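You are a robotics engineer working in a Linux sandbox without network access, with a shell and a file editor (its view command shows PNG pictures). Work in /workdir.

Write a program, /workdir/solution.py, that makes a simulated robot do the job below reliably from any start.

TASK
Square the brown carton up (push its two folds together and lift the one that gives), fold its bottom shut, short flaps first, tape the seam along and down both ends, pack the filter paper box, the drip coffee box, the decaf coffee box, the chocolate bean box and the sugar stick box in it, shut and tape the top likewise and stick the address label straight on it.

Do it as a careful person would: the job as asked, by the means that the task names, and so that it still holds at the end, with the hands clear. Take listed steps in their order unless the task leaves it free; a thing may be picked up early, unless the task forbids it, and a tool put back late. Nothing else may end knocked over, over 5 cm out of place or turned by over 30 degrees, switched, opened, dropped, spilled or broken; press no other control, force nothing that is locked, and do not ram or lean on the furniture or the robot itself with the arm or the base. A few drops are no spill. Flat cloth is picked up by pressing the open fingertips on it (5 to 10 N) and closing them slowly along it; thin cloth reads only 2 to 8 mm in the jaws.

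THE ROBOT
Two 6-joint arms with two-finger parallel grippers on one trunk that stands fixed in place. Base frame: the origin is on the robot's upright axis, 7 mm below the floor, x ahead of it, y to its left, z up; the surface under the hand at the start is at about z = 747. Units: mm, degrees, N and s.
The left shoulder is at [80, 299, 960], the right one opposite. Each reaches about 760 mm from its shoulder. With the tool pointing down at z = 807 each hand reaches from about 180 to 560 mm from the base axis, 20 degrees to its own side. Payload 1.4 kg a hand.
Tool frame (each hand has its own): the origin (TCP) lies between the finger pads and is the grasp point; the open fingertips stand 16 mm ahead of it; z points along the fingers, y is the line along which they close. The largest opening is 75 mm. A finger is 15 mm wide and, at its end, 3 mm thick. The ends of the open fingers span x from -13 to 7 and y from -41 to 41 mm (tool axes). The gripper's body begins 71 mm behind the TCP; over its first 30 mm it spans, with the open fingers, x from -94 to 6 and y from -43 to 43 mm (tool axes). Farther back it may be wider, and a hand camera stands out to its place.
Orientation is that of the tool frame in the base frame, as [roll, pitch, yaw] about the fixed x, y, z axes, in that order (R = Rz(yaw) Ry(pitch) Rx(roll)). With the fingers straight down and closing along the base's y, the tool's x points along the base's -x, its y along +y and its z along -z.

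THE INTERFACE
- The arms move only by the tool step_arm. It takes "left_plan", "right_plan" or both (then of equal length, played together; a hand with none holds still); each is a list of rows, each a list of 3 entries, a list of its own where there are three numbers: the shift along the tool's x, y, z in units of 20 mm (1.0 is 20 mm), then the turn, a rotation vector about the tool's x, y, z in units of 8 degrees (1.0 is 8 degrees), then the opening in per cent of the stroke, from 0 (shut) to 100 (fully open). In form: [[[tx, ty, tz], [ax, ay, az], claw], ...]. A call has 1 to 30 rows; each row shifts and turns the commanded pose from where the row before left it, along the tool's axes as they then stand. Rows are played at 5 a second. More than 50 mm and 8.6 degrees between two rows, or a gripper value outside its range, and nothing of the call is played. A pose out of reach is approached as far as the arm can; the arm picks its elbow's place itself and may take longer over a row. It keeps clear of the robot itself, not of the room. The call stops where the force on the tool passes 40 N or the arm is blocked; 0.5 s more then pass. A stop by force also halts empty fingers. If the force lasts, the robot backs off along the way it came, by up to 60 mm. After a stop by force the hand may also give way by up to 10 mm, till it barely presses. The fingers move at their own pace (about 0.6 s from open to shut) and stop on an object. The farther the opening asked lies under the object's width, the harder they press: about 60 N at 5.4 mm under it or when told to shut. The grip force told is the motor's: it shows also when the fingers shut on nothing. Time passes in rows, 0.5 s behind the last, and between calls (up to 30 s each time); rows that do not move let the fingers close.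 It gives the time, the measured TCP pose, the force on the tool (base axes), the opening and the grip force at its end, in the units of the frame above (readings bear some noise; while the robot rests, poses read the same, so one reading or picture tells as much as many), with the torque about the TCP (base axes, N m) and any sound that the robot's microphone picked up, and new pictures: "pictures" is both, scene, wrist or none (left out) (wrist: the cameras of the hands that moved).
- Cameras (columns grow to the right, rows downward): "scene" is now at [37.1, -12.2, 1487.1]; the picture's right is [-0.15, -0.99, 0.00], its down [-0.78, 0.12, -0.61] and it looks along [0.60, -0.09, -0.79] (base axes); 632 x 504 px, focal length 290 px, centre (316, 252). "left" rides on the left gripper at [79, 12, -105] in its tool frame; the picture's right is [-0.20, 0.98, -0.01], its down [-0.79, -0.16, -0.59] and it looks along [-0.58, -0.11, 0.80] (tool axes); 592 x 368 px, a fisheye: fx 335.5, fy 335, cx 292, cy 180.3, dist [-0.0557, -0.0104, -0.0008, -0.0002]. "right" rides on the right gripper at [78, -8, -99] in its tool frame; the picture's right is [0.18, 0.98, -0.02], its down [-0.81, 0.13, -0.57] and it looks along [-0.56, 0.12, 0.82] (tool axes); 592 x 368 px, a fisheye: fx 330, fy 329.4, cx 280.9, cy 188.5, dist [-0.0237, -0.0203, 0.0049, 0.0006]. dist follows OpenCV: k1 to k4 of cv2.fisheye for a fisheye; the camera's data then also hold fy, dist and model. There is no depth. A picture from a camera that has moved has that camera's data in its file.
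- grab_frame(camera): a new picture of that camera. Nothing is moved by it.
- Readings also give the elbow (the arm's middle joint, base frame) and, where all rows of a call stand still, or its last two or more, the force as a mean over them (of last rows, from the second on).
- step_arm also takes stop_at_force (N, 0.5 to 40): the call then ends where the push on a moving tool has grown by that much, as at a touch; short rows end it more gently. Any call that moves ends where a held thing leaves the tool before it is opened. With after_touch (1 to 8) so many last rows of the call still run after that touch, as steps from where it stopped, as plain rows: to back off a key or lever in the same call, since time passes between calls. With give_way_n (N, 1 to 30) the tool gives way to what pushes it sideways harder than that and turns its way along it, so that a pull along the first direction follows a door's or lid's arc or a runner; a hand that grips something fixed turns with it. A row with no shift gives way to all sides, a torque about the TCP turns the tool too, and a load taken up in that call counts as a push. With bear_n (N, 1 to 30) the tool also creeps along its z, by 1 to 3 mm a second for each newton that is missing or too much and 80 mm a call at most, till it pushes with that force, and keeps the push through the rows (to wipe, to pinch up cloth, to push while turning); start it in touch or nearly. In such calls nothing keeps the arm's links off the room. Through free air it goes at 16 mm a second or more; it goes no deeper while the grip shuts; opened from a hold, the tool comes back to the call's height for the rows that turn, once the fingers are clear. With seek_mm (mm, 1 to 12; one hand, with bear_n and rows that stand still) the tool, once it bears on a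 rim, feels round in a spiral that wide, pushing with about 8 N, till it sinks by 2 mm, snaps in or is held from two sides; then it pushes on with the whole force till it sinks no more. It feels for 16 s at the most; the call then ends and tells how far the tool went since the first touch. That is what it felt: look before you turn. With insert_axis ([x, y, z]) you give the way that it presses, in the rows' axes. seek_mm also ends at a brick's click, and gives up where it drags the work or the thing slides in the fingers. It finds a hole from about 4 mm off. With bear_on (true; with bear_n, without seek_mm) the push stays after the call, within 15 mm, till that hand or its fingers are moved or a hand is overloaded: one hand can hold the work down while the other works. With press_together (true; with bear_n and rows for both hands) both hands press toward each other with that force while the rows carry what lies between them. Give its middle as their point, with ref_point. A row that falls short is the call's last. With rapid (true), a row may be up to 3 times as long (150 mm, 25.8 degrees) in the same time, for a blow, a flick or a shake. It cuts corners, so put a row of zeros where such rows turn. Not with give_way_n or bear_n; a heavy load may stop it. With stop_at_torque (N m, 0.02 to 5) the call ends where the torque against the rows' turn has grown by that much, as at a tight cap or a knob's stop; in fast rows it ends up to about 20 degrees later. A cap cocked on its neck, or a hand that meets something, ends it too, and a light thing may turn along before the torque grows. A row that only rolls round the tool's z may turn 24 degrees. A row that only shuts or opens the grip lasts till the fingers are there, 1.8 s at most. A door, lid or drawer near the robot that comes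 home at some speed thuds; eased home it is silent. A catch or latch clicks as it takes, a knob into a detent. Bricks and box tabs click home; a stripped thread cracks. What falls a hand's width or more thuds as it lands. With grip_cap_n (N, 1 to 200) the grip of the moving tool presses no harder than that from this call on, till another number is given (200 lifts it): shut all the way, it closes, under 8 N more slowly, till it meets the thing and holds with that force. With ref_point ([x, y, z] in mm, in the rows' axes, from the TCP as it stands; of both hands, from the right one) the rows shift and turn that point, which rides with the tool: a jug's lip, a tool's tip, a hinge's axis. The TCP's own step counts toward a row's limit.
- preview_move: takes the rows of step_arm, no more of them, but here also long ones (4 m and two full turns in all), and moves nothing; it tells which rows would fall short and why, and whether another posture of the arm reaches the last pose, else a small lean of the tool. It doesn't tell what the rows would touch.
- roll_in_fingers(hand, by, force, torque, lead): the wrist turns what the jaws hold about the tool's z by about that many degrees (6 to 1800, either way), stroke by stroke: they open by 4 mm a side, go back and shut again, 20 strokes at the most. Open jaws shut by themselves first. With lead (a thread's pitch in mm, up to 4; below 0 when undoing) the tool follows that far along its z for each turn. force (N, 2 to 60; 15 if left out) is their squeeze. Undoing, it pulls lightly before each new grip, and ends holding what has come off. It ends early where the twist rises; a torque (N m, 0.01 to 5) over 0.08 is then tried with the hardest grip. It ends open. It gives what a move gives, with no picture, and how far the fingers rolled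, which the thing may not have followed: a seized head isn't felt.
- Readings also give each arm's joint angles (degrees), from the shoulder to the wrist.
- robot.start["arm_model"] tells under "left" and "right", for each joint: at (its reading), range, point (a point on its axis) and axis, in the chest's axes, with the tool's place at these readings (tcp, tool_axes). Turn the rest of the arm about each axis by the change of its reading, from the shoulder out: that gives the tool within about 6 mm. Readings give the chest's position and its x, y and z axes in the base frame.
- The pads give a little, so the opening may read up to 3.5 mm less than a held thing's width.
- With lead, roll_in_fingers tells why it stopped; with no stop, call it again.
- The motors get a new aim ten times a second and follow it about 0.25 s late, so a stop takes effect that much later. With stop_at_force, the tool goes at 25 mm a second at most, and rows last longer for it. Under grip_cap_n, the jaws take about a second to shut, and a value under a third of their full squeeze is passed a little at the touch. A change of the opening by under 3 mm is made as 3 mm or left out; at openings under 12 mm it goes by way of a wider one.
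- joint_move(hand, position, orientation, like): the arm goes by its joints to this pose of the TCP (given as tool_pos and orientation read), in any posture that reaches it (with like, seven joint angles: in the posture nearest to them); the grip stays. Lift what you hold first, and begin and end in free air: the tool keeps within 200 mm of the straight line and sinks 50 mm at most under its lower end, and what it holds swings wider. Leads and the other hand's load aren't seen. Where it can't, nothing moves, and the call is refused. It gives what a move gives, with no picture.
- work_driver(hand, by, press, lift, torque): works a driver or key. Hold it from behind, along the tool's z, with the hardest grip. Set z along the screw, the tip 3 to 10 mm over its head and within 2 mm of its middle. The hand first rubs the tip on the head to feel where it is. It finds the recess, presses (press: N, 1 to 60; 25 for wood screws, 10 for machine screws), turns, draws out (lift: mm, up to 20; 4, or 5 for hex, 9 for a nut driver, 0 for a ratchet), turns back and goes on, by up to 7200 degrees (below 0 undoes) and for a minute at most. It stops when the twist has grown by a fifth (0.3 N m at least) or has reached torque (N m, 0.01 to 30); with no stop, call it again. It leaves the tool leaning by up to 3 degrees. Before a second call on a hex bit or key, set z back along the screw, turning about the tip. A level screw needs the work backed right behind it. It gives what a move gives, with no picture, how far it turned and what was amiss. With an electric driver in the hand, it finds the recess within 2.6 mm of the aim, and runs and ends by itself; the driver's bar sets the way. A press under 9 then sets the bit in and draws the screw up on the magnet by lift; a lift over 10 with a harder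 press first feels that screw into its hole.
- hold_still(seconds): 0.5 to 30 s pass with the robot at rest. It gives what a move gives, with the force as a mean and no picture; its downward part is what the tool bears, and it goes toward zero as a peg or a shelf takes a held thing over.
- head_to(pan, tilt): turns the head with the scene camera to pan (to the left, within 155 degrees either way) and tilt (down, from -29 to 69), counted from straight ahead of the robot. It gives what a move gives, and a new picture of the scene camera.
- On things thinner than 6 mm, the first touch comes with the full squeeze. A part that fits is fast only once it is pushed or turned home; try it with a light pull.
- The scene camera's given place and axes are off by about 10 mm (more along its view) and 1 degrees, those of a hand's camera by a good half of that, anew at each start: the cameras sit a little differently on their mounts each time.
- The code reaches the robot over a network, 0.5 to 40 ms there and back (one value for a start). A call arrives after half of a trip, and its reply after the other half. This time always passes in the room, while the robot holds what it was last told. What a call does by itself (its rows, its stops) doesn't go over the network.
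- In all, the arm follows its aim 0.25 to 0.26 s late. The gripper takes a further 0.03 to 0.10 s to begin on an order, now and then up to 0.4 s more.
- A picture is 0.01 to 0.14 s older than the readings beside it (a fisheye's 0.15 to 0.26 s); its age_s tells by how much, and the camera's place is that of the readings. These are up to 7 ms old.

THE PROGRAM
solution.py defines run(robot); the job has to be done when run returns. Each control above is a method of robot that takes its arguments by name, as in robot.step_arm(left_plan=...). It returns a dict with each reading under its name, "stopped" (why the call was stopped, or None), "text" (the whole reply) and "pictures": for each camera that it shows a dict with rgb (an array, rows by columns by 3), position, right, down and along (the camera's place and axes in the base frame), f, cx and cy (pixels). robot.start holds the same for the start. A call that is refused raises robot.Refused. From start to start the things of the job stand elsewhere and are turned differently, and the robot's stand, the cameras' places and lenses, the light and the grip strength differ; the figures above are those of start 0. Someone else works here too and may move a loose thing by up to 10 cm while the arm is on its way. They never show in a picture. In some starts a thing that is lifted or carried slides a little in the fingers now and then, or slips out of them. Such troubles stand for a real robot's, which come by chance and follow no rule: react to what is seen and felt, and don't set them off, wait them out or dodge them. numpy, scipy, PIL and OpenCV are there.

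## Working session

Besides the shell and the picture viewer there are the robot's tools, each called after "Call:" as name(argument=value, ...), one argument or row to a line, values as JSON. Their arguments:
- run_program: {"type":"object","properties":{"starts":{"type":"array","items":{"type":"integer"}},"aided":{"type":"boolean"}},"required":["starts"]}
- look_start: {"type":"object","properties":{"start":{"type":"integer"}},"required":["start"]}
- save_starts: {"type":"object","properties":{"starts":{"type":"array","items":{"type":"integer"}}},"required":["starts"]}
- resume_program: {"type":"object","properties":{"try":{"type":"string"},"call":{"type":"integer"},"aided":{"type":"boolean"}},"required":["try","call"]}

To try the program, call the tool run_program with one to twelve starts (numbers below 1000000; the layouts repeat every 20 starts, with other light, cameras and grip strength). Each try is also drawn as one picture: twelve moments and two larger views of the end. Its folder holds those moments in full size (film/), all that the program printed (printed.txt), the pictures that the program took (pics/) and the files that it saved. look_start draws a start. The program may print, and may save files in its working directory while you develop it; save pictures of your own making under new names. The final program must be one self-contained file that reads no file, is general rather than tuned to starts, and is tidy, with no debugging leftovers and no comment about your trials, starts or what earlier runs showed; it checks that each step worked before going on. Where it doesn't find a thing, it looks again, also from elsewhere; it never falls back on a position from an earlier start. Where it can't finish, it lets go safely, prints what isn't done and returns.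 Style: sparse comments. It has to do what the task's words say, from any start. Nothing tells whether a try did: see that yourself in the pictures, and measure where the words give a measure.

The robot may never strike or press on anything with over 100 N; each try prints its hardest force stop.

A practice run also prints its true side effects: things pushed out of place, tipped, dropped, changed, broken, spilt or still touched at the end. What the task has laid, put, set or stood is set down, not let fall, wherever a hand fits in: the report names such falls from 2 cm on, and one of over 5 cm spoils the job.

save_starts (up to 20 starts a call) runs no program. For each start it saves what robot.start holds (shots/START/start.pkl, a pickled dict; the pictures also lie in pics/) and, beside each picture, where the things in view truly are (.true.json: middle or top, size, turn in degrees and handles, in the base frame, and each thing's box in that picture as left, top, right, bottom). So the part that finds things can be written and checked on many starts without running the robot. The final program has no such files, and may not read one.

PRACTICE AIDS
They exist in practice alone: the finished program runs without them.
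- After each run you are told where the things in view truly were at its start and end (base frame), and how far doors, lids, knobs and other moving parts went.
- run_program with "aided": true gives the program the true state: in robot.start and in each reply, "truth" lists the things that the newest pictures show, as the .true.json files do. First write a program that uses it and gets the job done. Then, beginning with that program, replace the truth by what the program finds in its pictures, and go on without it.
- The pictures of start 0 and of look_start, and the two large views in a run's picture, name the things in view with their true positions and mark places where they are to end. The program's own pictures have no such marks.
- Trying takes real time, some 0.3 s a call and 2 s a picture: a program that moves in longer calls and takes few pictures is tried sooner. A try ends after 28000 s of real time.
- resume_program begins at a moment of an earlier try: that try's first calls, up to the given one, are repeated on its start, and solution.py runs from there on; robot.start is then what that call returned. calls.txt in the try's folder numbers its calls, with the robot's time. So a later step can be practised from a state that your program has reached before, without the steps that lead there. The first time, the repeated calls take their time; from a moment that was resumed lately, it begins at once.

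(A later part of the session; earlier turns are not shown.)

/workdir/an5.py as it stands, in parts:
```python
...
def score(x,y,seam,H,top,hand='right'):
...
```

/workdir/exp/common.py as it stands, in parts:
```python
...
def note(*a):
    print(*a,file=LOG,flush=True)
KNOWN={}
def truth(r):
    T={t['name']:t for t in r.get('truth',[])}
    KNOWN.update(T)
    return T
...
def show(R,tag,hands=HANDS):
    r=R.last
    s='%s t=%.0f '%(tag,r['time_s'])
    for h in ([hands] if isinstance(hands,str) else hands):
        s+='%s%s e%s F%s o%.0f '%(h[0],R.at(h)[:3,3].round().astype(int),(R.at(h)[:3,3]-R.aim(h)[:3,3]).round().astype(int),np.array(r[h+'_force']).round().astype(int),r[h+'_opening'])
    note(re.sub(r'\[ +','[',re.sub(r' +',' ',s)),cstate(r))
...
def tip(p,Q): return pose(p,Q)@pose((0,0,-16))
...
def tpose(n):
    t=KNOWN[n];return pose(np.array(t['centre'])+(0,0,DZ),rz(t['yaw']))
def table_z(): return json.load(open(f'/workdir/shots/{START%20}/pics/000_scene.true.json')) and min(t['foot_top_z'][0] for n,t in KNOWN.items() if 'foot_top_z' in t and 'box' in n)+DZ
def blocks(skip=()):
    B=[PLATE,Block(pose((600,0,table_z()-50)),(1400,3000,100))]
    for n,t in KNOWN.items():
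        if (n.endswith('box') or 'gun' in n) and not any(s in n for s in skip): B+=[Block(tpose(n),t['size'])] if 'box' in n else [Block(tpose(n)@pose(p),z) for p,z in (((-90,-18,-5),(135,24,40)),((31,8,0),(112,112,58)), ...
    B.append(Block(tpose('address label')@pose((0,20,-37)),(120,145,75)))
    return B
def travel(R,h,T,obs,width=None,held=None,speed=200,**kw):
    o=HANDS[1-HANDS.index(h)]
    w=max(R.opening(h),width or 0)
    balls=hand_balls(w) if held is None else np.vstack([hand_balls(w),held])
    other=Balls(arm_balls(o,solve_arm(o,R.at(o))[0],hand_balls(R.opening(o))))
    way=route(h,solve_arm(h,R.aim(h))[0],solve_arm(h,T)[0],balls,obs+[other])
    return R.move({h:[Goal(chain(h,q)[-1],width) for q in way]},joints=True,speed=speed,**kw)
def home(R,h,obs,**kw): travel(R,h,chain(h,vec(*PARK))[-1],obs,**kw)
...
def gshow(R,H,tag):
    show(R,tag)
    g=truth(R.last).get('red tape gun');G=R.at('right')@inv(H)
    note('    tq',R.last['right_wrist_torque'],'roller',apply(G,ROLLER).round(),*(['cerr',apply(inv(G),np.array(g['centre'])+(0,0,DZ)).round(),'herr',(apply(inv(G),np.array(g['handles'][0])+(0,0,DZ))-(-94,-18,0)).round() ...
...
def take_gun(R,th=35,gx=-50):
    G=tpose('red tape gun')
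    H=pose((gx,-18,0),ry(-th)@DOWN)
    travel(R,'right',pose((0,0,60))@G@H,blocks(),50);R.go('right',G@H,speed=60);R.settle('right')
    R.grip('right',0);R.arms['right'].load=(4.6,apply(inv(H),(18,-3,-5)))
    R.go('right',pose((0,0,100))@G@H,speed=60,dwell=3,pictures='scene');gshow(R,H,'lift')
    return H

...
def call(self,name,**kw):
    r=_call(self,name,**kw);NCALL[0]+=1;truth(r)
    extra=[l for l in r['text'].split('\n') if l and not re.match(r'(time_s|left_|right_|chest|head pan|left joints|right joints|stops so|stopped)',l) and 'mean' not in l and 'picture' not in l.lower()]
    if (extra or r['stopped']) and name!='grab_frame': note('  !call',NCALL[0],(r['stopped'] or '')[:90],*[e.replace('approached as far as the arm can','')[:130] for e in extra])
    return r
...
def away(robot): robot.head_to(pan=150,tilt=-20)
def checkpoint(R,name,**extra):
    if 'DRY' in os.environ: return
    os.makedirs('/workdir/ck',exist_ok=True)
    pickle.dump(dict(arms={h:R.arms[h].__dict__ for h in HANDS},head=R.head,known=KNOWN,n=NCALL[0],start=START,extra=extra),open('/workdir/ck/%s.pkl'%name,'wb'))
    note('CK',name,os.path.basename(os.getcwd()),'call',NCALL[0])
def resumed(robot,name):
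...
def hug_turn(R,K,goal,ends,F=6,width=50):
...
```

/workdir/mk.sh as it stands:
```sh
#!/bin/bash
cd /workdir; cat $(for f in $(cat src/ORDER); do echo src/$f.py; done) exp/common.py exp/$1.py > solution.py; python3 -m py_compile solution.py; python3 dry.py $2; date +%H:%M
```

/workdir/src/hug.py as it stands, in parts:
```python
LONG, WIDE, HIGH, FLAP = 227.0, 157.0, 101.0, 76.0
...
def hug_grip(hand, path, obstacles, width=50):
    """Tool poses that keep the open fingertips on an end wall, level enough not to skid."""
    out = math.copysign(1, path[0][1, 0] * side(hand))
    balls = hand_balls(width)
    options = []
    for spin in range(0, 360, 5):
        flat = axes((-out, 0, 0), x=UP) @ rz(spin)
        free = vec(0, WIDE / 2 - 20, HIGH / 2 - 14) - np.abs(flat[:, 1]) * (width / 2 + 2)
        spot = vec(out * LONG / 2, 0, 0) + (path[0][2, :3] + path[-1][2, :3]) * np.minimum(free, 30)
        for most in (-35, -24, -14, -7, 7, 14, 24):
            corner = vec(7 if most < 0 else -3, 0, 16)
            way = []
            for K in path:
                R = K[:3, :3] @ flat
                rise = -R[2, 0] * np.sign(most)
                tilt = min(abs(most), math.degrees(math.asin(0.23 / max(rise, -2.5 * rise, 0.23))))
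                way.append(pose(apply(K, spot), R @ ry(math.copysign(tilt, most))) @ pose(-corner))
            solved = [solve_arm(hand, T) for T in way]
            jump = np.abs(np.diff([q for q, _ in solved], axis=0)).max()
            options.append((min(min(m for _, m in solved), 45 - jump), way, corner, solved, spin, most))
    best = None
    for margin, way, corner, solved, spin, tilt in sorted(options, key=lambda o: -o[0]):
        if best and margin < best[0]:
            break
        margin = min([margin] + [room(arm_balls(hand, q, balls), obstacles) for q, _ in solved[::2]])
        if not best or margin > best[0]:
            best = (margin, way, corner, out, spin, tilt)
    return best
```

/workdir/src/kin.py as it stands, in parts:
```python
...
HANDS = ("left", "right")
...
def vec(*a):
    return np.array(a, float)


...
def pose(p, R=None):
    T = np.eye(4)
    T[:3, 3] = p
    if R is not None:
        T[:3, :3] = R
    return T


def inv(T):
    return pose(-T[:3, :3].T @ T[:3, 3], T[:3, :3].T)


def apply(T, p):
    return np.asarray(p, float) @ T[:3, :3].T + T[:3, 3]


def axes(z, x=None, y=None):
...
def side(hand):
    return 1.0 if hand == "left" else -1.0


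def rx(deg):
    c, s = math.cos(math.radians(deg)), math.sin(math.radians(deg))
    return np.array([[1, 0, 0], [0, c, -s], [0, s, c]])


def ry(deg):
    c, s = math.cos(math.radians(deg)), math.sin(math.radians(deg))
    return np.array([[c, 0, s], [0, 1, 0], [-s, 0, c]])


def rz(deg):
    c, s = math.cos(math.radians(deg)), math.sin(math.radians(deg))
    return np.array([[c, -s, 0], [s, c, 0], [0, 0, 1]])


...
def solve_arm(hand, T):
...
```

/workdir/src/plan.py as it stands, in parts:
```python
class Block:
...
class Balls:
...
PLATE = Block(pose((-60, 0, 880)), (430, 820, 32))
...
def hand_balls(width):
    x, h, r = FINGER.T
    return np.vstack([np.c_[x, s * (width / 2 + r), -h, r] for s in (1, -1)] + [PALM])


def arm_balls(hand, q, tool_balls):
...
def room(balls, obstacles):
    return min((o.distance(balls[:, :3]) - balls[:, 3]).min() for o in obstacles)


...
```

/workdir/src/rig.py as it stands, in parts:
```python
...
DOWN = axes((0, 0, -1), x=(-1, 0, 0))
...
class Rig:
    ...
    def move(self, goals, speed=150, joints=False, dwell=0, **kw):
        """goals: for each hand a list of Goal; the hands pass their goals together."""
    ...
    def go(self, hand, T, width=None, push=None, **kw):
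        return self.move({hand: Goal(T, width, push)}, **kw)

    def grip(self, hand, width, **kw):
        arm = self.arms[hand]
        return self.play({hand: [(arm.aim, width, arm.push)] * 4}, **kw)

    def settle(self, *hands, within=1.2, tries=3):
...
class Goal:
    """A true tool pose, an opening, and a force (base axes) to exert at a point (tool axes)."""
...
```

```bash
cd /workdir && cat >> exp/common.py <<'E'
def flapnow(R,end,names): return [truth(R.last).get('brown carton %s %s flap'%(h,end),{}).get('now') for h in names]
def short_goal(F,h,a,f=0,r=55):
    s=side(h);tilt=np.interp(a,(0,110,170),(55,35,12))
    p=vec(0,s*111,-2)+rx(s*a)@vec(0,s*6,r)
    return Goal(F@tip(p,ry(-12)@axes(rx(-s*tilt)@vec(0,0,-1),x=(0,s,0))),push=f*F[:3,:3]@rx(s*a)@vec(0,-s,0))
def long_goal(F,h,a,f=0,r=55):
    s=side(h);tilt=50
    p=vec(-s*76,0,0)+ry(s*a)@vec(-s*5,s*0,r)
    return Goal(F@tip(p,ry(-35 if h=='left' else 0)@axes(rx(-s*tilt)@vec(0,0,-1),x=(0,s,0))),push=f*F[:3,:3]@ry(s*a)@vec(s,0,0))
E
cat > exp/e20.py <<'E'
def run(robot):
    R,x=resumed(robot,'fl1');z0=table_z()
    F=pose((428,2,z0+177),rz(-1))
    body=Block(F@pose((0,0,-50)),(WIDE,LONG,254))
    def do(fn,*A,**kw): R.move({h:[fn(F,h,*a) for a in A] for h in HANDS},pictures='scene',**kw)
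    for top in (118,123,128,133,138):
        do(short_goal,(50,0),(70,2),(90,3),(top,4),speed=90,dwell=35);a=flapnow(R,'bottom',HANDS)
        do(short_goal,(90,0),(50,0),(10,0,100),speed=90);note(top,a,flapnow(R,'bottom',HANDS))
        do(long_goal,(-20,0,115),(-20,0),speed=150)
        do(long_goal,(0,0),(10,4),(20,7),(28,7),speed=40,dwell=3);show(R,'long')
        b=flapnow(R,'bottom',('front','back'))
        do(long_goal,(0,0),(-20,0),(-20,0,115),speed=90)
        if max(b)>24: break
        do(short_goal,(10,0,100),speed=150)
    show(R,'end')
    away(robot)
E
sed -i 's/if max(b)>24/if None not in b and max(b)>24/' exp/e20.py; ./mk.sh e20
```

```text
118 [None, None] [None, None]
118 [None, None] [None, None]
  File "/workdir/solution.py", line 888, in do
    def do(fn,*A,**kw): R.move({h:[fn(F,h,*a) for a in A] for h in HANDS},pictures='scene',**kw)
                        ~~~~~~^^^^^^^^^^^^^^^^^^^^^^^^^^^^^^^^^^^^^^^^^^^^^^^^^^^^^^^^^^^^^^^^^^
  File "/workdir/solution.py", line 329, in move
    self.arms[h].motor_angles(g.T)
    ~~~~~~~~~~~~~~~~~~~~~~~~~^^^^^
  File "/workdir/solution.py", line 233, in motor_angles
    raise Trouble("the %s hand cannot reach %s" % (self.hand, T[:3, 3].round()))
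<run_path>.Trouble: the right hand cannot reach [ 548.  -12. 1037.]

02:04
```

Call:
resume_program(
  try="032_start0",
  call=61,
  aided=true,
)

```text
start 0: the program crashed; ended at 154 s after 3 calls; force stops 0; side effects: none; picture: runs/036_start0/film.png
truly, at the start (base frame, mm): brown carton middle [436.0, 54.0, 748.0], turned -94.0 degrees; filter paper box middle [618.0, 102.0, 761.0], turned 123.0 degrees; brown carton inside top [392.0, 57.0, 825.0], turned -94.0 degrees; drip coffee box middle [556.0, 224.0, 767.0], turned -10.0 degrees; decaf coffee box middle [620.0, 367.0, 767.0], turned 90.0 degrees; chocolate bean box middle [439.0, 298.0, 764.0], turned 178.0 degrees; sugar stick box middle [324.0, 360.0, 762.0], turned 8.0 degrees; address label middle [374.0, -428.0, 822.0], turned -94.0 degrees; brown carton back bottom flap middle [338.0, -90.0, 758.0], turned to 0.0 degrees (shut 90.0, open 0.0); brown carton front bottom flap middle [348.0, 60.0, 748.0], turned to 0.0 degrees (shut 90.0, open 0.0); brown carton back wall middle [427.0, -95.0, 758.0], turned to 178.0 degrees (shut 90.0, open 0.0); brown carton left bottom flap middle [354.0, 95.0, 755.0], turned to 0.0 degrees (shut 90.0, open 0.0); brown carton left wall middle [439.0, 89.0, 755.0], turned to 2.0 degrees (shut 90.0, open 0.0); brown carton back top flap middle [516.0, -101.0, 758.0], turned to 0.0 degrees (shut 90.0, open 0.0); brown carton front top flap middle [525.0, 49.0, 748.0], turned to 0.0 degrees (shut 90.0, open 0.0); brown carton left top flap middle [523.0, 84.0, 755.0], turned to 0.0 degrees (shut 90.0, open 0.0)
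truly, at the end (base frame, mm): brown carton middle [354.0, 6.0, 873.0], turned -90.0 degrees; filter paper box middle [623.0, 99.0, 761.0], turned 122.0 degrees; brown carton inside top [431.0, 5.0, 918.0], turned -90.0 degrees; drip coffee box middle [556.0, 224.0, 767.0], turned -10.0 degrees; decaf coffee box middle [620.0, 367.0, 767.0], turned 90.0 degrees; chocolate bean box middle [439.0, 298.0, 764.0], turned 178.0 degrees; sugar stick box middle [324.0, 360.0, 762.0], turned 8.0 degrees; address label middle [374.0, -428.0, 822.0], turned -94.0 degrees; brown carton left bottom flap middle [430.0, 78.0, 932.0], turned to 71.9 degrees (shut 90.0, open 0.0); brown carton right bottom flap middle [432.0, -73.0, 932.0], turned to 72.4 degrees (shut 90.0, open 0.0); brown carton front bottom flap middle [354.0, 6.0, 962.0], turned to -0.3 degrees (shut 90.0, open 0.0); brown carton back bottom flap middle [508.0, -1.0, 962.0], turned to -0.1 degrees (shut 90.0, open 0.0); brown carton left wall middle [432.0, 114.0, 873.0], turned to 87.4 degrees (shut 90.0, open 0.0); brown carton right wall middle [431.0, -110.0, 873.0], turned to 87.4 degrees (shut 90.0, open 0.0); brown carton back wall middle [508.0, -1.0, 873.0], turned to 92.6 degrees (shut 90.0, open 0.0); brown carton left top flap middle [432.0, 113.0, 788.0], turned to 1.1 degrees (shut 90.0, open 0.0)
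truly, parts that move: brown carton back bottom flap turns from 90 (shut) to 0 (open) degrees: 0 at the start, -0.1 to 0 on the way, -0.1 at the end; brown carton front bottom flap turns from 90 (shut) to 0 (open) degrees: 0 at the start, -0.3 to 0 on the way, -0.3 at the end; brown carton back wall turns from 90 (shut) to 0 (open) degrees: 178 at the start, 92.6 to 178 on the way, 92.6 at the end; brown carton left bottom flap turns from 90 (shut) to 0 (open) degrees: 0 at the start, 0 to 121.2 on the way, 71.9 at the end; brown carton left wall turns from 90 (shut) to 0 (open) degrees: 2 at the start, 2 to 87.4 on the way, 87.4 at the end; brown carton back top flap turns from 90 (shut) to 0 (open) degrees: 0 at the start, 0 to 0 on the way, 0 at the end; brown carton front top flap turns from 90 (shut) to 0 (open) degrees: 0 at the start, 0 to 0 on the way, 0 at the end; brown carton left top flap turns from 90 (shut) to 0 (open) degrees: 0 at the start, 0 to 1.1 on the way, 1.1 at the end
Traceback (most recent call last):
  File "solution.py", line 892, in run
    do(long_goal,(-20,0,115),(-20,0),speed=150)
    ~~^^^^^^^^^^^^^^^^^^^^^^^^^^^^^^^^^^^^^^^^^
  File "solution.py", line 888, in do
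    def do(fn,*A,**kw): R.move({h:[fn(F,h,*a) for a in A] for h in HANDS},pictures='scene',**kw)
                        ~~~~~~^^^^^^^^^^^^^^^^^^^^^^^^^^^^^^^^^^^^^^^^^^^^^^^^^^^^^^^^^^^^^^^^^^
  File "solution.py", line 329, in move
    self.arms[h].motor_angles(g.T)
    ~~~~~~~~~~~~~~~~~~~~~~~~~^^^^^
  File "solution.py", line 233, in motor_angles
    raise Trouble("the %s hand cannot reach %s" % (self.hand, T[:3, 3].round()))
<run_path>.Trouble: the right hand cannot reach [ 548.  -12. 1037.]
```

```bash
cd /workdir && ./L
```

```text
runs/036_start0
118 [121.2, 121.9] [71.9, 72.4]
```

```bash
cd /workdir && cat > exp/e20.py <<'E'
def run(robot):
    R,x=resumed(robot,'fl1');z0=table_z()
    F=pose((428,2,z0+177),rz(-1))
    def do(fn,*A,**kw): R.move({h:[fn(F,h,*a) for a in A] for h in HANDS},pictures='scene',**kw)
    def corner(): R.move({h:pose((0,side(h)*140,0))@long_goal(F,h,-20).T for h in HANDS})
    for top in (118,123,128,133,138):
        do(short_goal,(50,0),(70,2),(90,3),(top,4),speed=90,dwell=35);a=flapnow(R,'bottom',HANDS)
        do(short_goal,(90,0),(50,0),(-25,0),speed=90);note(top,a,flapnow(R,'bottom',HANDS))
        corner();do(long_goal,(-20,0),speed=150)
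        do(long_goal,(0,0),(10,4),(20,7),(28,7),speed=40,dwell=3);show(R,'long')
        b=flapnow(R,'bottom',('front','back'))
        do(long_goal,(0,0),(-20,0),speed=90);corner()
        if None not in b and max(b)>24: break
        do(short_goal,(-25,0),speed=150)
    show(R,'end')
    away(robot)
E
./mk.sh e20
```

```text
118 [None, None] [None, None]
123 [None, None] [None, None]
128 [None, None] [None, None]
133 [None, None] [None, None]
138 [None, None] [None, None]
end t=110 l[430 156 973] e[2 1 -2] F[0 0 0] o0 r[421 -148 97
dry ok
02:05
```

Call:
resume_program(
  try="032_start0",
  call=61,
  aided=true,
)

```text
start 0: the program crashed; ended at 194 s after 22 calls; force stops 1, the hardest at 40 N; side effects: mo carton right bottom is still touched; picture: runs/037_start0/film.png
truly, at the start (base frame, mm): brown carton middle [436.0, 54.0, 748.0], turned -94.0 degrees; filter paper box middle [618.0, 102.0, 761.0], turned 123.0 degrees; brown carton inside top [392.0, 57.0, 825.0], turned -94.0 degrees; drip coffee box middle [556.0, 224.0, 767.0], turned -10.0 degrees; decaf coffee box middle [620.0, 367.0, 767.0], turned 90.0 degrees; chocolate bean box middle [439.0, 298.0, 764.0], turned 178.0 degrees; sugar stick box middle [324.0, 360.0, 762.0], turned 8.0 degrees; address label middle [374.0, -428.0, 822.0], turned -94.0 degrees; brown carton back bottom flap middle [338.0, -90.0, 758.0], turned to 0.0 degrees (shut 90.0, open 0.0); brown carton front bottom flap middle [348.0, 60.0, 748.0], turned to 0.0 degrees (shut 90.0, open 0.0); brown carton back wall middle [427.0, -95.0, 758.0], turned to 178.0 degrees (shut 90.0, open 0.0); brown carton left bottom flap middle [354.0, 95.0, 755.0], turned to 0.0 degrees (shut 90.0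, open 0.0); brown carton left wall middle [439.0, 89.0, 755.0], turned to 2.0 degrees (shut 90.0, open 0.0); brown carton back top flap middle [516.0, -101.0, 758.0], turned to 0.0 degrees (shut 90.0, open 0.0); brown carton front top flap middle [525.0, 49.0, 748.0], turned to 0.0 degrees (shut 90.0, open 0.0); brown carton left top flap middle [523.0, 84.0, 755.0], turned to 0.0 degrees (shut 90.0, open 0.0)
truly, at the end (base frame, mm): brown carton middle [367.0, -2.0, 873.0], turned -101.0 degrees; filter paper box middle [623.0, 99.0, 761.0], turned 122.0 degrees; brown carton inside top [443.0, -17.0, 918.0], turned -101.0 degrees; drip coffee box middle [556.0, 224.0, 767.0], turned -10.0 degrees; decaf coffee box middle [620.0, 367.0, 767.0], turned 90.0 degrees; chocolate bean box middle [439.0, 298.0, 764.0], turned 178.0 degrees; sugar stick box middle [324.0, 360.0, 762.0], turned 8.0 degrees; address label middle [374.0, -428.0, 822.0], turned -94.0 degrees; brown carton right bottom flap middle [428.0, -92.0, 906.0], turned to 111.1 degrees (shut 90.0, open 0.0); brown carton left bottom flap middle [456.0, 56.0, 929.0], turned to 77.0 degrees (shut 90.0, open 0.0); brown carton right wall middle [421.0, -127.0, 873.0], turned to 89.3 degrees (shut 90.0, open 0.0); brown carton left wall middle [464.0, 92.0, 873.0], turned to 89.3 degrees (shut 90.0, open 0.0); brown carton back wall middle [518.0, -33.0, 873.0], turned to 90.7 degrees (shut 90.0, open 0.0); brown carton back bottom flap middle [517.0, -33.0, 962.0], turned to 1.3 degrees (shut 90.0, open 0.0); brown carton front bottom flap middle [370.0, -3.0, 962.0], turned to 4.3 degrees (shut 90.0, open 0.0); brown carton right top flap middle [421.0, -127.0, 788.0], turned to 0.4 degrees (shut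 90.0, open 0.0)
truly, parts that move: brown carton back bottom flap turns from 90 (shut) to 0 (open) degrees: 0 at the start, -0.1 to 12.5 on the way, 1.3 at the end; brown carton front bottom flap turns from 90 (shut) to 0 (open) degrees: 0 at the start, -0.3 to 17.1 on the way, 4.3 at the end; brown carton back wall turns from 90 (shut) to 0 (open) degrees: 178 at the start, 88.9 to 178 on the way, 90.7 at the end; brown carton left bottom flap turns from 90 (shut) to 0 (open) degrees: 0 at the start, 0 to 128.1 on the way, 77 at the end; brown carton left wall turns from 90 (shut) to 0 (open) degrees: 2 at the start, 2 to 91.1 on the way, 89.3 at the end; brown carton back top flap turns from 90 (shut) to 0 (open) degrees: 0 at the start, 0 to 1.8 on the way, 0.8 at the end; brown carton front top flap turns from 90 (shut) to 0 (open) degrees: 0 at the start, -2 to 1.4 on the way, 0.4 at the end; brown carton left top flap turns from 90 (shut) to 0 (open) degrees: 0 at the start, 0 to 1.1 on the way, 1.1 at the end
Traceback (most recent call last):
  File "solution.py", line 890, in run
    do(short_goal,(50,0),(70,2),(90,3),(top,4),speed=90,dwell=35);a=flapnow(R,'bottom',HANDS)
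    ~~^^^^^^^^^^^^^^^^^^^^^^^^^^^^^^^^^^^^^^^^^^^^^^^^^^^^^^^^^^^
  File "solution.py", line 887, in do
    def do(fn,*A,**kw): R.move({h:[fn(F,h,*a) for a in A] for h in HANDS},pictures='scene',**kw)
                        ~~~~~~^^^^^^^^^^^^^^^^^^^^^^^^^^^^^^^^^^^^^^^^^^^^^^^^^^^^^^^^^^^^^^^^^^
  File "solution.py", line 343, in move
    return self.play(paths, **kw)
           ~~~~~~~~~^^^^^^^^^^^^^
  File "solution.py", line 299, in play
    raise Trouble(reply["stopped"] or "an arm fell short of its goal")
<run_path>.Trouble: stopped in row 3 (left hand): the force on the tool passed its limit at 40 N (the readings are from after the stop); the commanded pose is now the measured one
```

```bash
cd /workdir && ./L
```

```text
runs/037_start0
118 [121.2, 121.9] [71.9, 72.4]
long t=160 l[355 17 971] e[-13 2 -8] F[-11 3 5] o0 r[504 -19 982] e[21 -7 1] F[11 -2 4] o0  C[363   6 873] y-97 t90 bbf=9 btf=1 bw=90 fbf=9 ftf=-1 lbf=72 ltf=1 lw=90 rbf=72 rw=90 
123 [128.1, 128.1] [77.0, 76.9]
long t=182 l[360 18 976] e[-7 3 -4] F[-10 3 7] o0 r[500 -19 980] e[17 -8 -1] F[11 -2 4] o0  C[367  11 873] y-102 t90 bbf=12 btf=2 bw=90 fbf=12 ftf=-2 lbf=77 ltf=1 lw=90 rbf=77 rw=90 
  !call 81 stopped in row 3 (left hand): the force on the tool passed its limit at 40 N (the readings
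```

```bash
cd /workdir && cat an5.py && cat > exp/e21.py <<'E'
def near_goal(F,a,f=0,r=58):
    p=vec(-76,0,2)+ry(a)@vec(-3,0,r)
    return Goal(F@tip(p,ry(-np.interp(a,(0,90),(65,45)))@DOWN),60,push=f*F[:3,:3]@ry(a)@vec(1,0,0))
def far_goal(F,a,f=0,r=58):
    p=vec(76,0,2)+ry(-a)@vec(5,-5,r)
    return Goal(F@tip(p,axes(rx(-50)@vec(0,0,-1),x=(0,1,0))),0,push=f*F[:3,:3]@ry(-a)@vec(-1,0,0))
def run(robot):
    R,x=resumed(robot,'fl2');z0=table_z()
    F=pose((430,-1,z0+177),rz(-1))
    body=Block(F@pose((0,0,-50)),(WIDE,LONG,254))
    fn={'left':far_goal,'right':near_goal}
    def do(*A,**kw): R.move({h:[fn[h](F,*a) for a in A] for h in HANDS},pictures='scene',**kw)
    for a in (-20,0,45,90):
        B={h:arm_balls(h,solve_arm(h,fn[h](F,a).T)[0],hand_balls(fn[h](F,a).width)) for h in HANDS};note(a,round(room(B['left'],[Balls(B['right'])])),[round(solve_arm(h,fn[h](F,a).T)[1]) for h in HANDS],round(room(B['right'],[PLATE])))
    R.move({h:short_goal(F,h,-25) for h in HANDS})
    for h in HANDS: travel(R,h,fn[h](F,-20).T,blocks()+[body],fn[h](F,0).width)
    for a in ((0,0),(10,3),(25,5),(45,5),(70,5),(90,5)): do(a,speed=40,dwell=2);show(R,str(a))
    do((92,6),dwell=25);show(R,'held')
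    do((70,2),(45,),(20,),speed=60,dwell=2);show(R,'back')
    for h in HANDS: home(R,h,blocks()+[body])
    R.call('grab_frame',camera='scene')
    checkpoint(R,'fl3')
    away(robot)
E
./mk.sh e21
```

```text
from dev import *
ROLLER=vec(140,-47,0)
def gun_at(roller,seam,lean): return pose(roller,rz(seam)@ry(90-lean)@rx(90))@pose(-ROLLER)
def score(x,y,seam,H,top,hand='right'):
    c=vec(x,y,top);d=rz(seam)[:,0];m=99
    for s,z,leans in ((125,-45,(5,)),(-125,-45,(55,)),(125,-10,(5,)),(0,12,(20,30,45)),(-122,0,(55,)),(-130,-45,(20,))):
        b=-99
        for l in leans:
            G=gun_at(c+s*d+(0,0,z),seam,l)
            q,k=solve_arm(hand,G@H)
            if k>0:
                B=np.vstack([arm_balls(hand,q,hand_balls(22)),np.r_[apply(G,(-150,-18,0)),18]])
                sh,el=chain(hand,q)[:2]
                own=Balls(np.array([np.r_[sh+k*(el-sh),45] for k in np.linspace(-0.1,1,7)]))
                k=min(k,room(B,[PLATE])/2,room(np.vstack([B[:48],B[-1:]]),[own])/2)
            b=max(b,k)
        m=min(m,b)
        if m<-10: break
    return m
if __name__=='__main__':
  for th in (-20,0,20):
    H=pose((-50,-18,0),ry(-th)@rz(180)@DOWN)
    print('th',th)
    for x in (300,340,380,420,460,500):
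        print('  x',x,*['y%4d:%3d@%3d'%(y,*max((min(score(x,y,s,H,top) for top in (925,845)),s) for s in range(-170,30,10))) for y in (-100,-50,0,50,100,150)])
-20 98 [-3, 30] 34
0 95 [5, 32] 47
45 37 [26, 45] 83
90 -9 [44, 55] 93
90 -9 [44, 55] 93
  File "/workdir/solution.py", line 780, in travel
    return R.move({h:[Goal(chain(h,q)[-1],width) for q in way]},joints=True,speed=speed,**kw)
           ~~~~~~^^^^^^^^^^^^^^^^^^^^^^^^^^^^^^^^^^^^^^^^^^^^^^^^^^^^^^^^^^^^^^^^^^^^^^^^^^^^
  File "/workdir/solution.py", line 329, in move
    self.arms[h].motor_angles(g.T)
    ~~~~~~~~~~~~~~~~~~~~~~~~~^^^^^
  File "/workdir/solution.py", line 233, in motor_angles
    raise Trouble("the %s hand cannot reach %s" % (self.hand, T[:3, 3].round()))
<run_path>.Trouble: the left hand cannot reach [530.   5. 984.]

02:07
```

```bash
cd /workdir && sed -i 's/(65,45)/(65,60)/; s/axes(rx(-50)@vec(0,0,-1),x=(0,1,0))/ry(np.interp(a,(0,90),(-8,15)))@axes(rx(-50)@vec(0,0,-1),x=(0,1,0))/' exp/e21.py && ./mk.sh e21
```

```text
-20 99 [11, 30] 34
0 92 [18, 32] 47
45 56 [21, 39] 70
90 31 [20, 43] 75
back t=31 l[496 6 993] e[5 0 5] F[0 0 0] o0 r[353 -3 986] e[
dry ok
02:08
```

Call:
resume_program(
  try="034_start0",
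  call=68,
  aided=true,
)

```text
start 0: the program ran to its end; ended at 199 s after 16 calls; force stops 0; side effects: none; picture: runs/038_start0/film.png
truly, at the start (base frame, mm): brown carton middle [436.0, 54.0, 748.0], turned -94.0 degrees; filter paper box middle [618.0, 102.0, 761.0], turned 123.0 degrees; brown carton inside top [392.0, 57.0, 825.0], turned -94.0 degrees; drip coffee box middle [556.0, 224.0, 767.0], turned -10.0 degrees; decaf coffee box middle [620.0, 367.0, 767.0], turned 90.0 degrees; chocolate bean box middle [439.0, 298.0, 764.0], turned 178.0 degrees; sugar stick box middle [324.0, 360.0, 762.0], turned 8.0 degrees; address label middle [374.0, -428.0, 822.0], turned -94.0 degrees; brown carton back bottom flap middle [338.0, -90.0, 758.0], turned to 0.0 degrees (shut 90.0, open 0.0); brown carton front bottom flap middle [348.0, 60.0, 748.0], turned to 0.0 degrees (shut 90.0, open 0.0); brown carton back wall middle [427.0, -95.0, 758.0], turned to 178.0 degrees (shut 90.0, open 0.0); brown carton left bottom flap middle [354.0, 95.0, 755.0], turned to 0.0 degrees (shut 90.0, open 0.0); brown carton left wall middle [439.0, 89.0, 755.0], turned to 2.0 degrees (shut 90.0, open 0.0); brown carton back top flap middle [516.0, -101.0, 758.0], turned to 0.0 degrees (shut 90.0, open 0.0); brown carton front top flap middle [525.0, 49.0, 748.0], turned to 0.0 degrees (shut 90.0, open 0.0); brown carton left top flap middle [523.0, 84.0, 755.0], turned to 0.0 degrees (shut 90.0, open 0.0)
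truly, at the end (base frame, mm): brown carton middle [360.0, 6.0, 873.0], turned -90.0 degrees; filter paper box middle [623.0, 99.0, 761.0], turned 122.0 degrees; address label middle [374.0, -428.0, 822.0], turned -94.0 degrees; label feeder middle [407.0, -430.0, 784.0], turned -94.0 degrees; red tape gun middle [468.0, -283.0, 776.0], turned 6.0 degrees; roast sample tin middle [350.0, -766.0, 778.0], turned -94.0 degrees; brown carton left wall middle [438.0, 114.0, 873.0], turned to 87.4 degrees (shut 90.0, open 0.0); brown carton right wall middle [436.0, -110.0, 873.0], turned to 87.4 degrees (shut 90.0, open 0.0); brown carton left bottom flap middle [436.0, 76.0, 917.0], turned to 94.2 degrees (shut 90.0, open 0.0); brown carton left top flap middle [438.0, 113.0, 788.0], turned to 1.1 degrees (shut 90.0, open 0.0); brown carton right top flap middle [436.0, -110.0, 788.0], turned to 0.4 degrees (shut 90.0, open 0.0); brown carton right bottom flap middle [438.0, -72.0, 918.0], turned to 93.6 degrees (shut 90.0, open 0.0); roast sample tin middle [345.0, -841.0, 778.0], turned -94.0 degrees
truly, parts that move: brown carton back bottom flap turns from 90 (shut) to 0 (open) degrees: 0 at the start, -0.1 to 85.9 on the way, 48.8 at the end; brown carton front bottom flap turns from 90 (shut) to 0 (open) degrees: 0 at the start, -0.3 to 90.4 on the way, 52.2 at the end; brown carton back wall turns from 90 (shut) to 0 (open) degrees: 178 at the start, 92.6 to 178 on the way, 92.6 at the end; brown carton left bottom flap turns from 90 (shut) to 0 (open) degrees: 0 at the start, 0 to 168.9 on the way, 94.2 at the end; brown carton left wall turns from 90 (shut) to 0 (open) degrees: 2 at the start, 2 to 87.4 on the way, 87.4 at the end; brown carton back top flap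 turns from 90 (shut) to 0 (open) degrees: 0 at the start, -0.3 to 4 on the way, -0.3 at the end; brown carton front top flap turns from 90 (shut) to 0 (open) degrees: 0 at the start, -2.3 to 2 on the way, 2 at the end; brown carton left top flap turns from 90 (shut) to 0 (open) degrees: 0 at the start, 0 to 1.1 on the way, 1.1 at the end
```

```bash
cd /workdir && ./L
```

```text
runs/038_start0
-20 99 [11, 30] 34
0 92 [18, 32] 47
45 56 [21, 39] 70
90 31 [20, 43] 75
(0, 0) t=171 l[513 7 988] e[4 2 -2] F[2 -1 1] o0 r[334 1 981] e[-3 0 -5] F[-2 0 -1] o60  C[357   5 873] y-91 t90 bbf=2 btf=1 bw=93 fbf=2 lbf=99 lw=87 rbf=99 rw=87 
(10, 3) t=172 l[499 6 987] e[-1 1 -3] F[2 1 0] o0 r[344 2 982] e[-3 1 -5] F[-5 -1 0] o60  C[358   5 873] y-91 t90 bbf=11 btf=1 bw=93 fbf=10 lbf=98 lw=87 rbf=97 rw=87 
(25, 5) t=174 l[489 8 983] e[3 2 -3] F[7 -1 3] o0 r[355 3 975] e[-7 3 -8] F[-7 -1 1] o60  C[361   5 873] y-90 t90 bbf=21 btf=1 bw=93 fbf=18 lbf=98 lw=87 rbf=97 rw=87 
(45, 5) t=175 l[483 8 979] e[14 2 2] F[7 -1 2] o0 r[369 3 967] e[-9 3 -5] F[-9 -2 4] o60  C[364   6 873] y-90 t90 bbf=29 btf=3 bw=93 fbf=34 ftf=-2 lbf=97 lw=87 rbf=97 rw=87 
(70, 5) t=177 l[467 7 958] e[12 2 1] F[3 0 5] o0 r[386 4 949] e[-7 4 -3] F[-6 -2 7] o60  C[366   6 873] y-90 t90 bbf=60 btf=4 bw=93 fbf=66 ftf=-2 lbf=95 lw=87 rbf=94 rw=87 
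(90, 5) t=178 l[464 6 942] e[13 0 5] F[-1 0 5] o0 r[398 1 931] e[0 1 -1] F[0 0 5] o60  C[360   6 873] y-90 t90 bbf=76 bw=93 fbf=90 ftf=2 lbf=95 lw=87 rbf=94 rw=87 
held t=184 l[462 7 935] e[11 1 0] F[1 0 5] o0 r[399 2 931] e[0 2 0] F[0 0 8] o60  C[360   6 873] y-90 t90 bbf=86 bw=93 fbf=90 ftf=2 lbf=95 lw=87 rbf=94 rw=87 
back t=187 l[491 5 987] e[1 0 -2] F[2 0 0] o0 r[357 1 984] e[0 1 0] F[1 1 0] o60  C[360   6 873] y-90 t90 bbf=49 bw=93 fbf=52 ftf=2 lbf=94 lw=87 rbf=94 rw=87 
CK fl3 038_start0 call 83
```

```bash
cd /workdir && sed -n '/^def near_goal/,/^def run/p' exp/e21.py | head -n -1 >> exp/common.py && cat lay.py && python3 lay.py
```

```text
from dev import *
ims=[]
S=0.25
for s in range(20):
    T=json.load(open(f'cal/{s}_truth.json'))
    im=np.full((int(900*S),int(1500*S),3),255,np.uint8)
    P=lambda p:(int((750-p[1])*S),int((880-p[0])*S))
    def rect(c,yaw,size,col,th=1):
        pts=apply(pose((c[0],c[1],0),rz(yaw)),np.array([[-1,-1,0],[1,-1,0],[1,1,0],[-1,1,0]])*vec(size[0],size[1],0)/2)
        cv2.polylines(im,[np.array([P(p) for p in pts])],True,col,th)
    rect((50,0),0,(200,820),(150,150,150))
    T={**true_things(s),**T};c=T['brown carton inside'];C=pose(c['top'],rz(c['yaw']+90))@pose((44.5,0,0))
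    rect(apply(C,(0,-75,0)),c['yaw']+90,(253,370),(150,90,0))
    for n,t in T.items():
        if n.endswith('box'): rect(t['centre'],t['yaw'],t['size'],(0,0,255))
        elif 'gun' in n: rect(t['centre'],t['yaw'],t['size'],(255,0,0))
        elif 'label' in n: rect(t['centre'],t['yaw'],t['size'],(0,150,0))
        elif 'carton' not in n and 'size' in t and 'centre' in t: rect(t['centre'],t['yaw'],t['size'],(200,0,200))
    cv2.putText(im,'%d z%d'%(s,T['sugar stick box']['foot_top_z'][0]),(2,12),0,0.4,(0,0,0))
    cv2.drawMarker(im,P((400,0)),(0,0,0),0,8)
    cv2.rectangle(im,(0,0),(im.shape[1]-1,im.shape[0]-1),(0,0,0))
    ims.append(im)
tile(ims,4)
```

View /workdir/v/a.png

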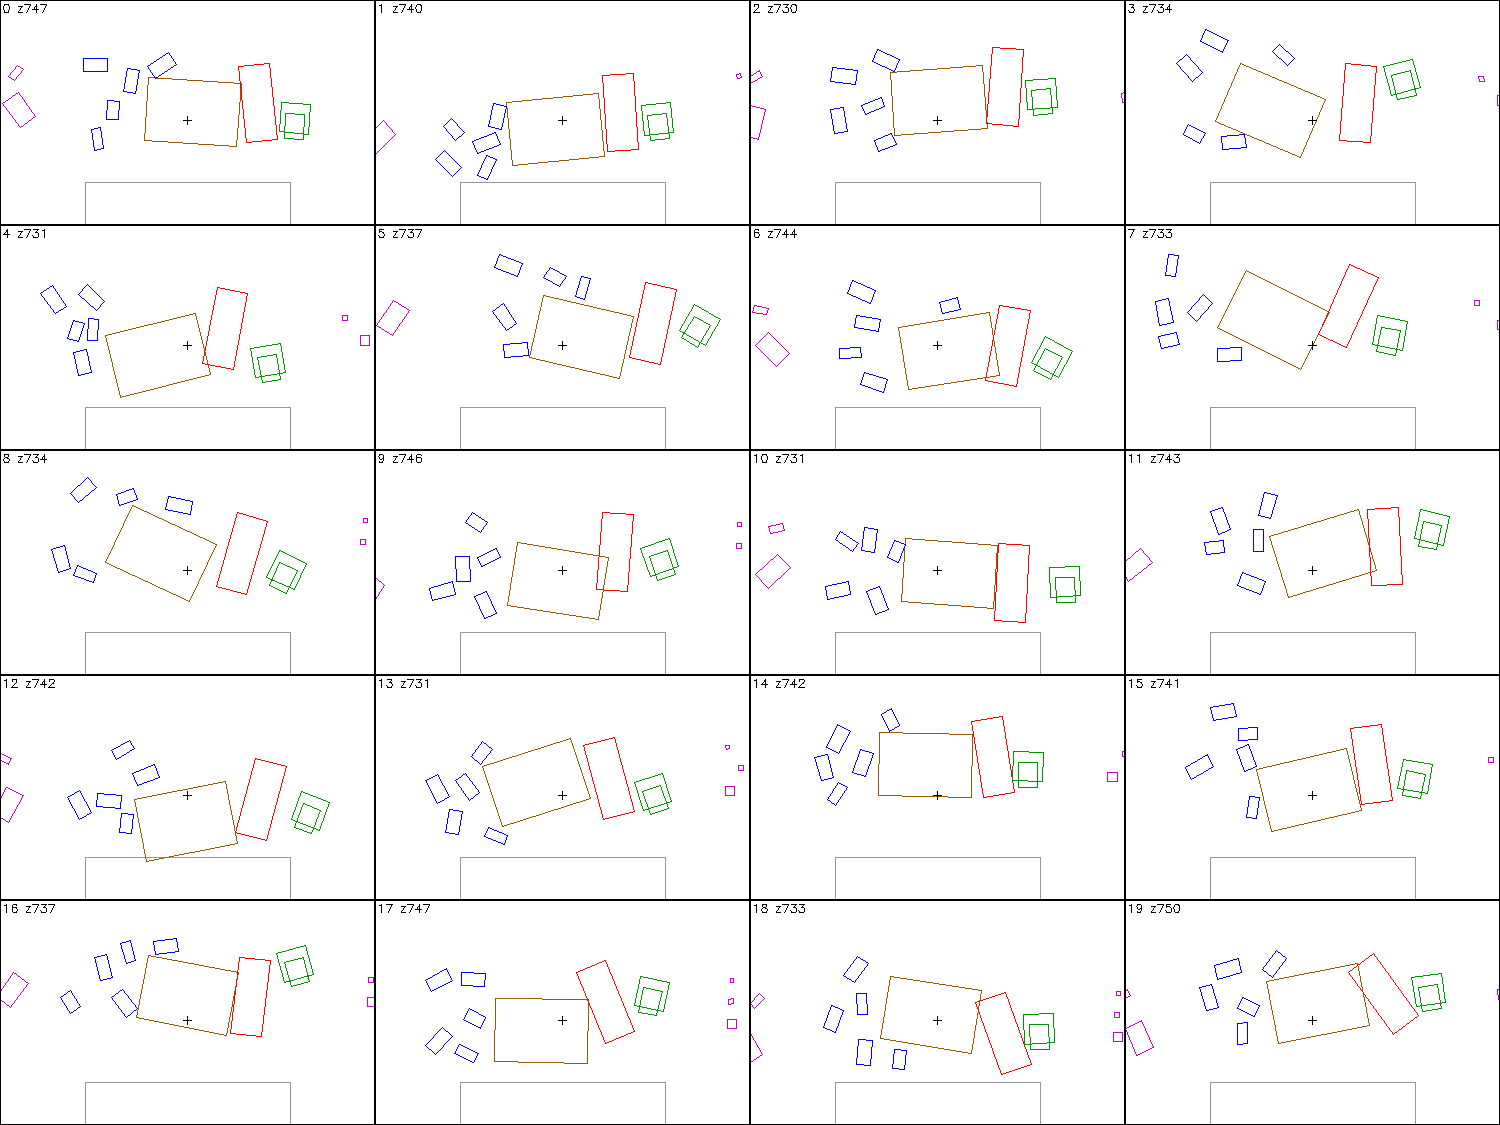

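```bash
cd /workdir && cat > t2.py <<'E'
from an5 import *
for th in (-10,10,25):
  H=pose((-50,-18,0),ry(-th)@rz(180)@DOWN)
  for seam in (-90,-80,-70,-60):
    print('th',th,'seam',seam,*['| x%d '%x+' '.join('%3d'%min(score(x,y,seam,H,top) for top in (925,845)) for y in (-60,0,40)) for x in (370,400,433,470)])
E
python3 t2.py
```

```text
th -10 seam -90 | x370  -5  -9 -14 | x400  -4  -6 -18 | x433  -2  -5 -22 | x470   0 -10 -28
th -10 seam -80 | x370  -3  -4  -4 | x400  -2  -2  -2 | x433   0   0  -1 | x470   2   3  -6
th -10 seam -70 | x370  -2  -2  -3 | x400  -2  -2  -2 | x433  -1  -1  -1 | x470   4   6   7
th -10 seam -60 | x370  -1  -2  -2 | x400  -1  -1  -1 | x433  -1  -1  -1 | x470   0   0   0
th 10 seam -90 | x370 -12 -38 -59 | x400 -11 -36 -56 | x433 -14 -38 -57 | x470 -14 -42 -61
th 10 seam -80 | x370  11 -13 -28 | x400  14 -14 -28 | x433  11 -12 -31 | x470   6 -16 -35
th 10 seam -70 | x370  -2  -2  -6 | x400  12  11  -7 | x433  23   9  -9 | x470  27   5 -12
th 10 seam -60 | x370 -13 -13 -13 | x400   0   0   0 | x433  17  17  17 | x470  24  24  14
th 25 seam -90 | x370 -68 -98 -99 | x400 -67 -98 -99 | x433 -65 -97 -99 | x470 -65 -96 -99
th 25 seam -80 | x370 -36 -67 -87 | x400 -32 -63 -84 | x433 -30 -60 -81 | x470 -29 -59 -80
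th 25 seam -70 | x370  -9 -31 -51 | x400  -5 -27 -47 | x433  -3 -25 -45 | x470  -3 -25 -44
th 25 seam -60 | x370  -3  -4 -16 | x400  -3  -3 -13 | x433   7   0 -11 | x470  24   0 -12
```

```bash
cd /workdir && sed -i 's/(path\[0\]\[2, :3\] + path\[-1\]\[2, :3\])/np.clip(path[0][2, :3] + path[-1][2, :3], -1, 1)/' src/hug.py && cat > exp/e22.py <<'E'
def run(robot):
    R,x=resumed(robot,'fl3');z0=table_z()
    K=pose((433,2,z0+HIGH/2+FLAP),rz(-1)@axes((0,0,-1),x=(0,1,0)))
    goal=pose((440,-30,z0+HIGH/2+FLAP),rz(22)@axes((0,0,-1),x=(0,1,0)))
    hug_turn(R,K,goal,(-127,127))
    body=Block(goal,(LONG,WIDE,254))
    for h in HANDS: home(R,h,blocks()+[body])
    G=tpose('red tape gun')
    H=take_gun(R,20)
    P=pose((295,-330,G[2,3]),rz(-85))
    R.move({'right':[pose((0,0,130))@G@H,pose((0,0,130))@P@H]},speed=100)
    R.move({'right':[pose((0,0,15))@P@H]},speed=60);R.settle('right');gshow(R,H,'over')
    R.move({'right':[P@H,Goal(P@H,push=(0,0,-5),at=apply(inv(H),(18,-3,-5)))]},speed=30,dwell=2,pictures='scene');gshow(R,H,'down')
    R.arms['right'].load=(0,np.zeros(3));R.arms['right'].push=np.zeros(6)
    R.grip('right',50);R.go('right',pose((0,0,90))@P@H,speed=100,pictures='both');gshow(R,H,'off')
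    if 'DRY' not in os.environ: P=tpose('red tape gun')
    note(P[:3,3],KNOWN['red tape gun']['yaw'])
    H=pose((-50,-18,0),ry(-10)@rz(180)@DOWN)
    R.go('right',pose((0,0,90))@P@H,joints=True,speed=200)
    R.go('right',P@H,speed=60);R.settle('right')
    R.grip('right',0);R.arms['right'].load=(4.6,apply(inv(H),(18,-3,-5)))
    R.go('right',pose((0,0,130))@P@H,speed=60,dwell=3,pictures='both');gshow(R,H,'lift')
    checkpoint(R,'g1',H=H,P=P)
    away(robot)
E
./mk.sh e22
```

```text
hug [(16, 35, 24), (12, 115, -35)]
    tq [0.0, -0.01, -0.01] roller [ 634. -316.  917.]
    tq [0.0, -0.01, -0.01] roller [ 264. -475.  792.]
    tq [0.0, -0.01, -0.01] roller [ 254. -469.  760.]
    tq [0.0, -0.01, -0.01] roller [ 262. -468.  859.]
[ 295. -330.  772.] 6.0
    tq [0.0, -0.01, -0.01] roller [ 265. -483.  927.]
    tq [0.0, -0.01, -0.01] roller [ 265. -483.  927.]
dry ok
02:09
```

Call:
resume_program(
  try="038_start0",
  call=83,
  aided=true,
)

```text
start 0: the program crashed; ended at 245 s after 19 calls; force stops 1, the hardest at 49 N; side effects: mo gun is still touched; picture: runs/039_start0/film.png
truly, at the start (base frame, mm): brown carton middle [436.0, 54.0, 748.0], turned -94.0 degrees; filter paper box middle [618.0, 102.0, 761.0], turned 123.0 degrees; brown carton inside top [392.0, 57.0, 825.0], turned -94.0 degrees; drip coffee box middle [556.0, 224.0, 767.0], turned -10.0 degrees; decaf coffee box middle [620.0, 367.0, 767.0], turned 90.0 degrees; chocolate bean box middle [439.0, 298.0, 764.0], turned 178.0 degrees; sugar stick box middle [324.0, 360.0, 762.0], turned 8.0 degrees; address label middle [374.0, -428.0, 822.0], turned -94.0 degrees; brown carton back bottom flap middle [338.0, -90.0, 758.0], turned to 0.0 degrees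 (shut 90.0, open 0.0); brown carton front bottom flap middle [348.0, 60.0, 748.0], turned to 0.0 degrees (shut 90.0, open 0.0); brown carton back wall middle [427.0, -95.0, 758.0], turned to 178.0 degrees (shut 90.0, open 0.0); brown carton left bottom flap middle [354.0, 95.0, 755.0], turned to 0.0 degrees (shut 90.0, open 0.0); brown carton left wall middle [439.0, 89.0, 755.0], turned to 2.0 degrees (shut 90.0, open 0.0); brown carton back top flap middle [516.0, -101.0, 758.0], turned to 0.0 degrees (shut 90.0, open 0.0); brown carton front top flap middle [525.0, 49.0, 748.0], turned to 0.0 degrees (shut 90.0, open 0.0); brown carton left top flap middle [523.0, 84.0, 755.0], turned to 0.0 degrees (shut 90.0, open 0.0)
truly, at the end (base frame, mm): brown carton middle [373.0, -64.0, 873.0], turned -66.0 degrees; filter paper box middle [623.0, 99.0, 761.0], turned 122.0 degrees; drip coffee box middle [556.0, 224.0, 767.0], turned -10.0 degrees; decaf coffee box middle [620.0, 367.0, 767.0], turned 90.0 degrees; chocolate bean box middle [439.0, 298.0, 764.0], turned 178.0 degrees; sugar stick box middle [324.0, 360.0, 762.0], turned 8.0 degrees; address label middle [374.0, -428.0, 822.0], turned -94.0 degrees; red tape gun middle [304.0, -338.0, 831.0], turned -85.0 degrees; label feeder middle [407.0, -430.0, 784.0], turned -94.0 degrees; brown carton front top flap middle [373.0, -64.0, 784.0], turned to 1.0 degrees (shut 90.0, open 0.0); brown carton right top flap middle [489.0, -139.0, 788.0], turned to 0.4 degrees (shut 90.0, open 0.0); brown carton right wall middle [489.0, -139.0, 873.0], turned to 87.5 degrees (shut 90.0, open 0.0); brown carton right bottom flap middle [475.0, -103.0, 918.0], turned to 92.7 degrees (shut 90.0, open 0.0); brown carton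 front bottom flap middle [400.0, -52.0, 947.0], turned to 52.2 degrees (shut 90.0, open 0.0); slate coaster middle [440.0, 673.0, 751.0], turned 35.0 degrees; brown carton left bottom flap middle [414.0, 31.0, 918.0], turned to 93.0 degrees (shut 90.0, open 0.0)
truly, parts that move: brown carton back bottom flap turns from 90 (shut) to 0 (open) degrees: 0 at the start, -0.1 to 85.9 on the way, 48.8 at the end; brown carton front bottom flap turns from 90 (shut) to 0 (open) degrees: 0 at the start, -0.3 to 90.4 on the way, 52.2 at the end; brown carton back wall turns from 90 (shut) to 0 (open) degrees: 178 at the start, 92.1 to 178 on the way, 92.5 at the end; brown carton left bottom flap turns from 90 (shut) to 0 (open) degrees: 0 at the start, 0 to 101.8 on the way, 93 at the end; brown carton left wall turns from 90 (shut) to 0 (open) degrees: 2 at the start, 2 to 88 on the way, 87.5 at the end; brown carton back top flap turns from 90 (shut) to 0 (open) degrees: 0 at the start, -0.3 to 4 on the way, 0.7 at the end; brown carton front top flap turns from 90 (shut) to 0 (open) degrees: 0 at the start, -2.3 to 2 on the way, 1 at the end; brown carton left top flap turns from 90 (shut) to 0 (open) degrees: 0 at the start, 0 to 1.1 on the way, 1.1 at the end
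Traceback (most recent call last):
  File "solution.py", line 901, in run
    R.move({'right':[pose((0,0,15))@P@H]},speed=60);R.settle('right');gshow(R,H,'over')
                                                    ~~~~~~~~^^^^^^^^^
  File "solution.py", line 364, in settle
    self.play({h: [(self.aim(h), self.arms[h].width, self.arms[h].push)] for h in off})
    ~~~~~~~~~^^^^^^^^^^^^^^^^^^^^^^^^^^^^^^^^^^^^^^^^^^^^^^^^^^^^^^^^^^^^^^^^^^^^^^^^^^
  File "solution.py", line 299, in play
    raise Trouble(reply["stopped"] or "an arm fell short of its goal")
<run_path>.Trouble: stopped in row 1 (right hand): the force on the tool passed its limit at 49 N (the readings are from after the stop); the commanded pose is now the measured one
```

```bash
cd /workdir && ./L 1 170
```

```text
runs/039_start0
hug [(16, 35, 24), (12, 115, -35)]
hug t=210 l[431 133 886] e[-3 1 -5] F[2 7 -1] o50 r[426 -129 880] e[-2 0 -3] F[0 -7 2] o50  C[361  -1 873] y-90 t90 bbf=49 bw=92 fbf=52 lbf=93 ltf=1 lw=88 rbf=93 rw=88 
mid t=212 l[408 113 902] e[-4 0 -4] F[1 4 -2] o50 r[457 -142 894] e[-1 1 -3] F[0 -4 0] o50  C[365 -34 888] y-78 t90 bbf=49 bw=93 fbf=52 lbf=93 ltf=1 lw=87 rbf=93 rw=87 
down t=215 l[387 90 887] e[-4 0 -5] F[-2 4 1] o50 r[484 -150 880] e[-2 2 -3] F[1 -4 0] o50  C[373 -64 873] y-67 t90 bbf=49 bw=92 fbf=52 lbf=93 ltf=1 lw=88 rbf=93 rw=88 
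released t=216 l[382 111 892] e[-1 2 0] F[1 0 -1] o50 r[494 -170 882] e[0 0 -1] F[-2 0 0] o50  C[373 -64 873] y-66 t90 bbf=49 bw=92 fbf=52 lbf=93 ltf=1 lw=88 rbf=93 rw=88
lift t=237 l[290 464 959] e[0 3 -1] F[0 1 0] o50 r[422 -306 872] e[1 0 0] F[-1 0 -5] o22  C[373 -64 873] y-66 t90 bbf=49 bw=92 fbf=52 ftf=1 rbf=93 rw=88 
    tq [-0.11, 0.24, 0.0] roller [ 614. -314.  873.] cerr [-1. -5. -1.] herr [-0. -5. -2.] tilt 1
  !call 101 stopped in row 1 (right hand): the force on the tool passed its limit at 49 N (the reading
```

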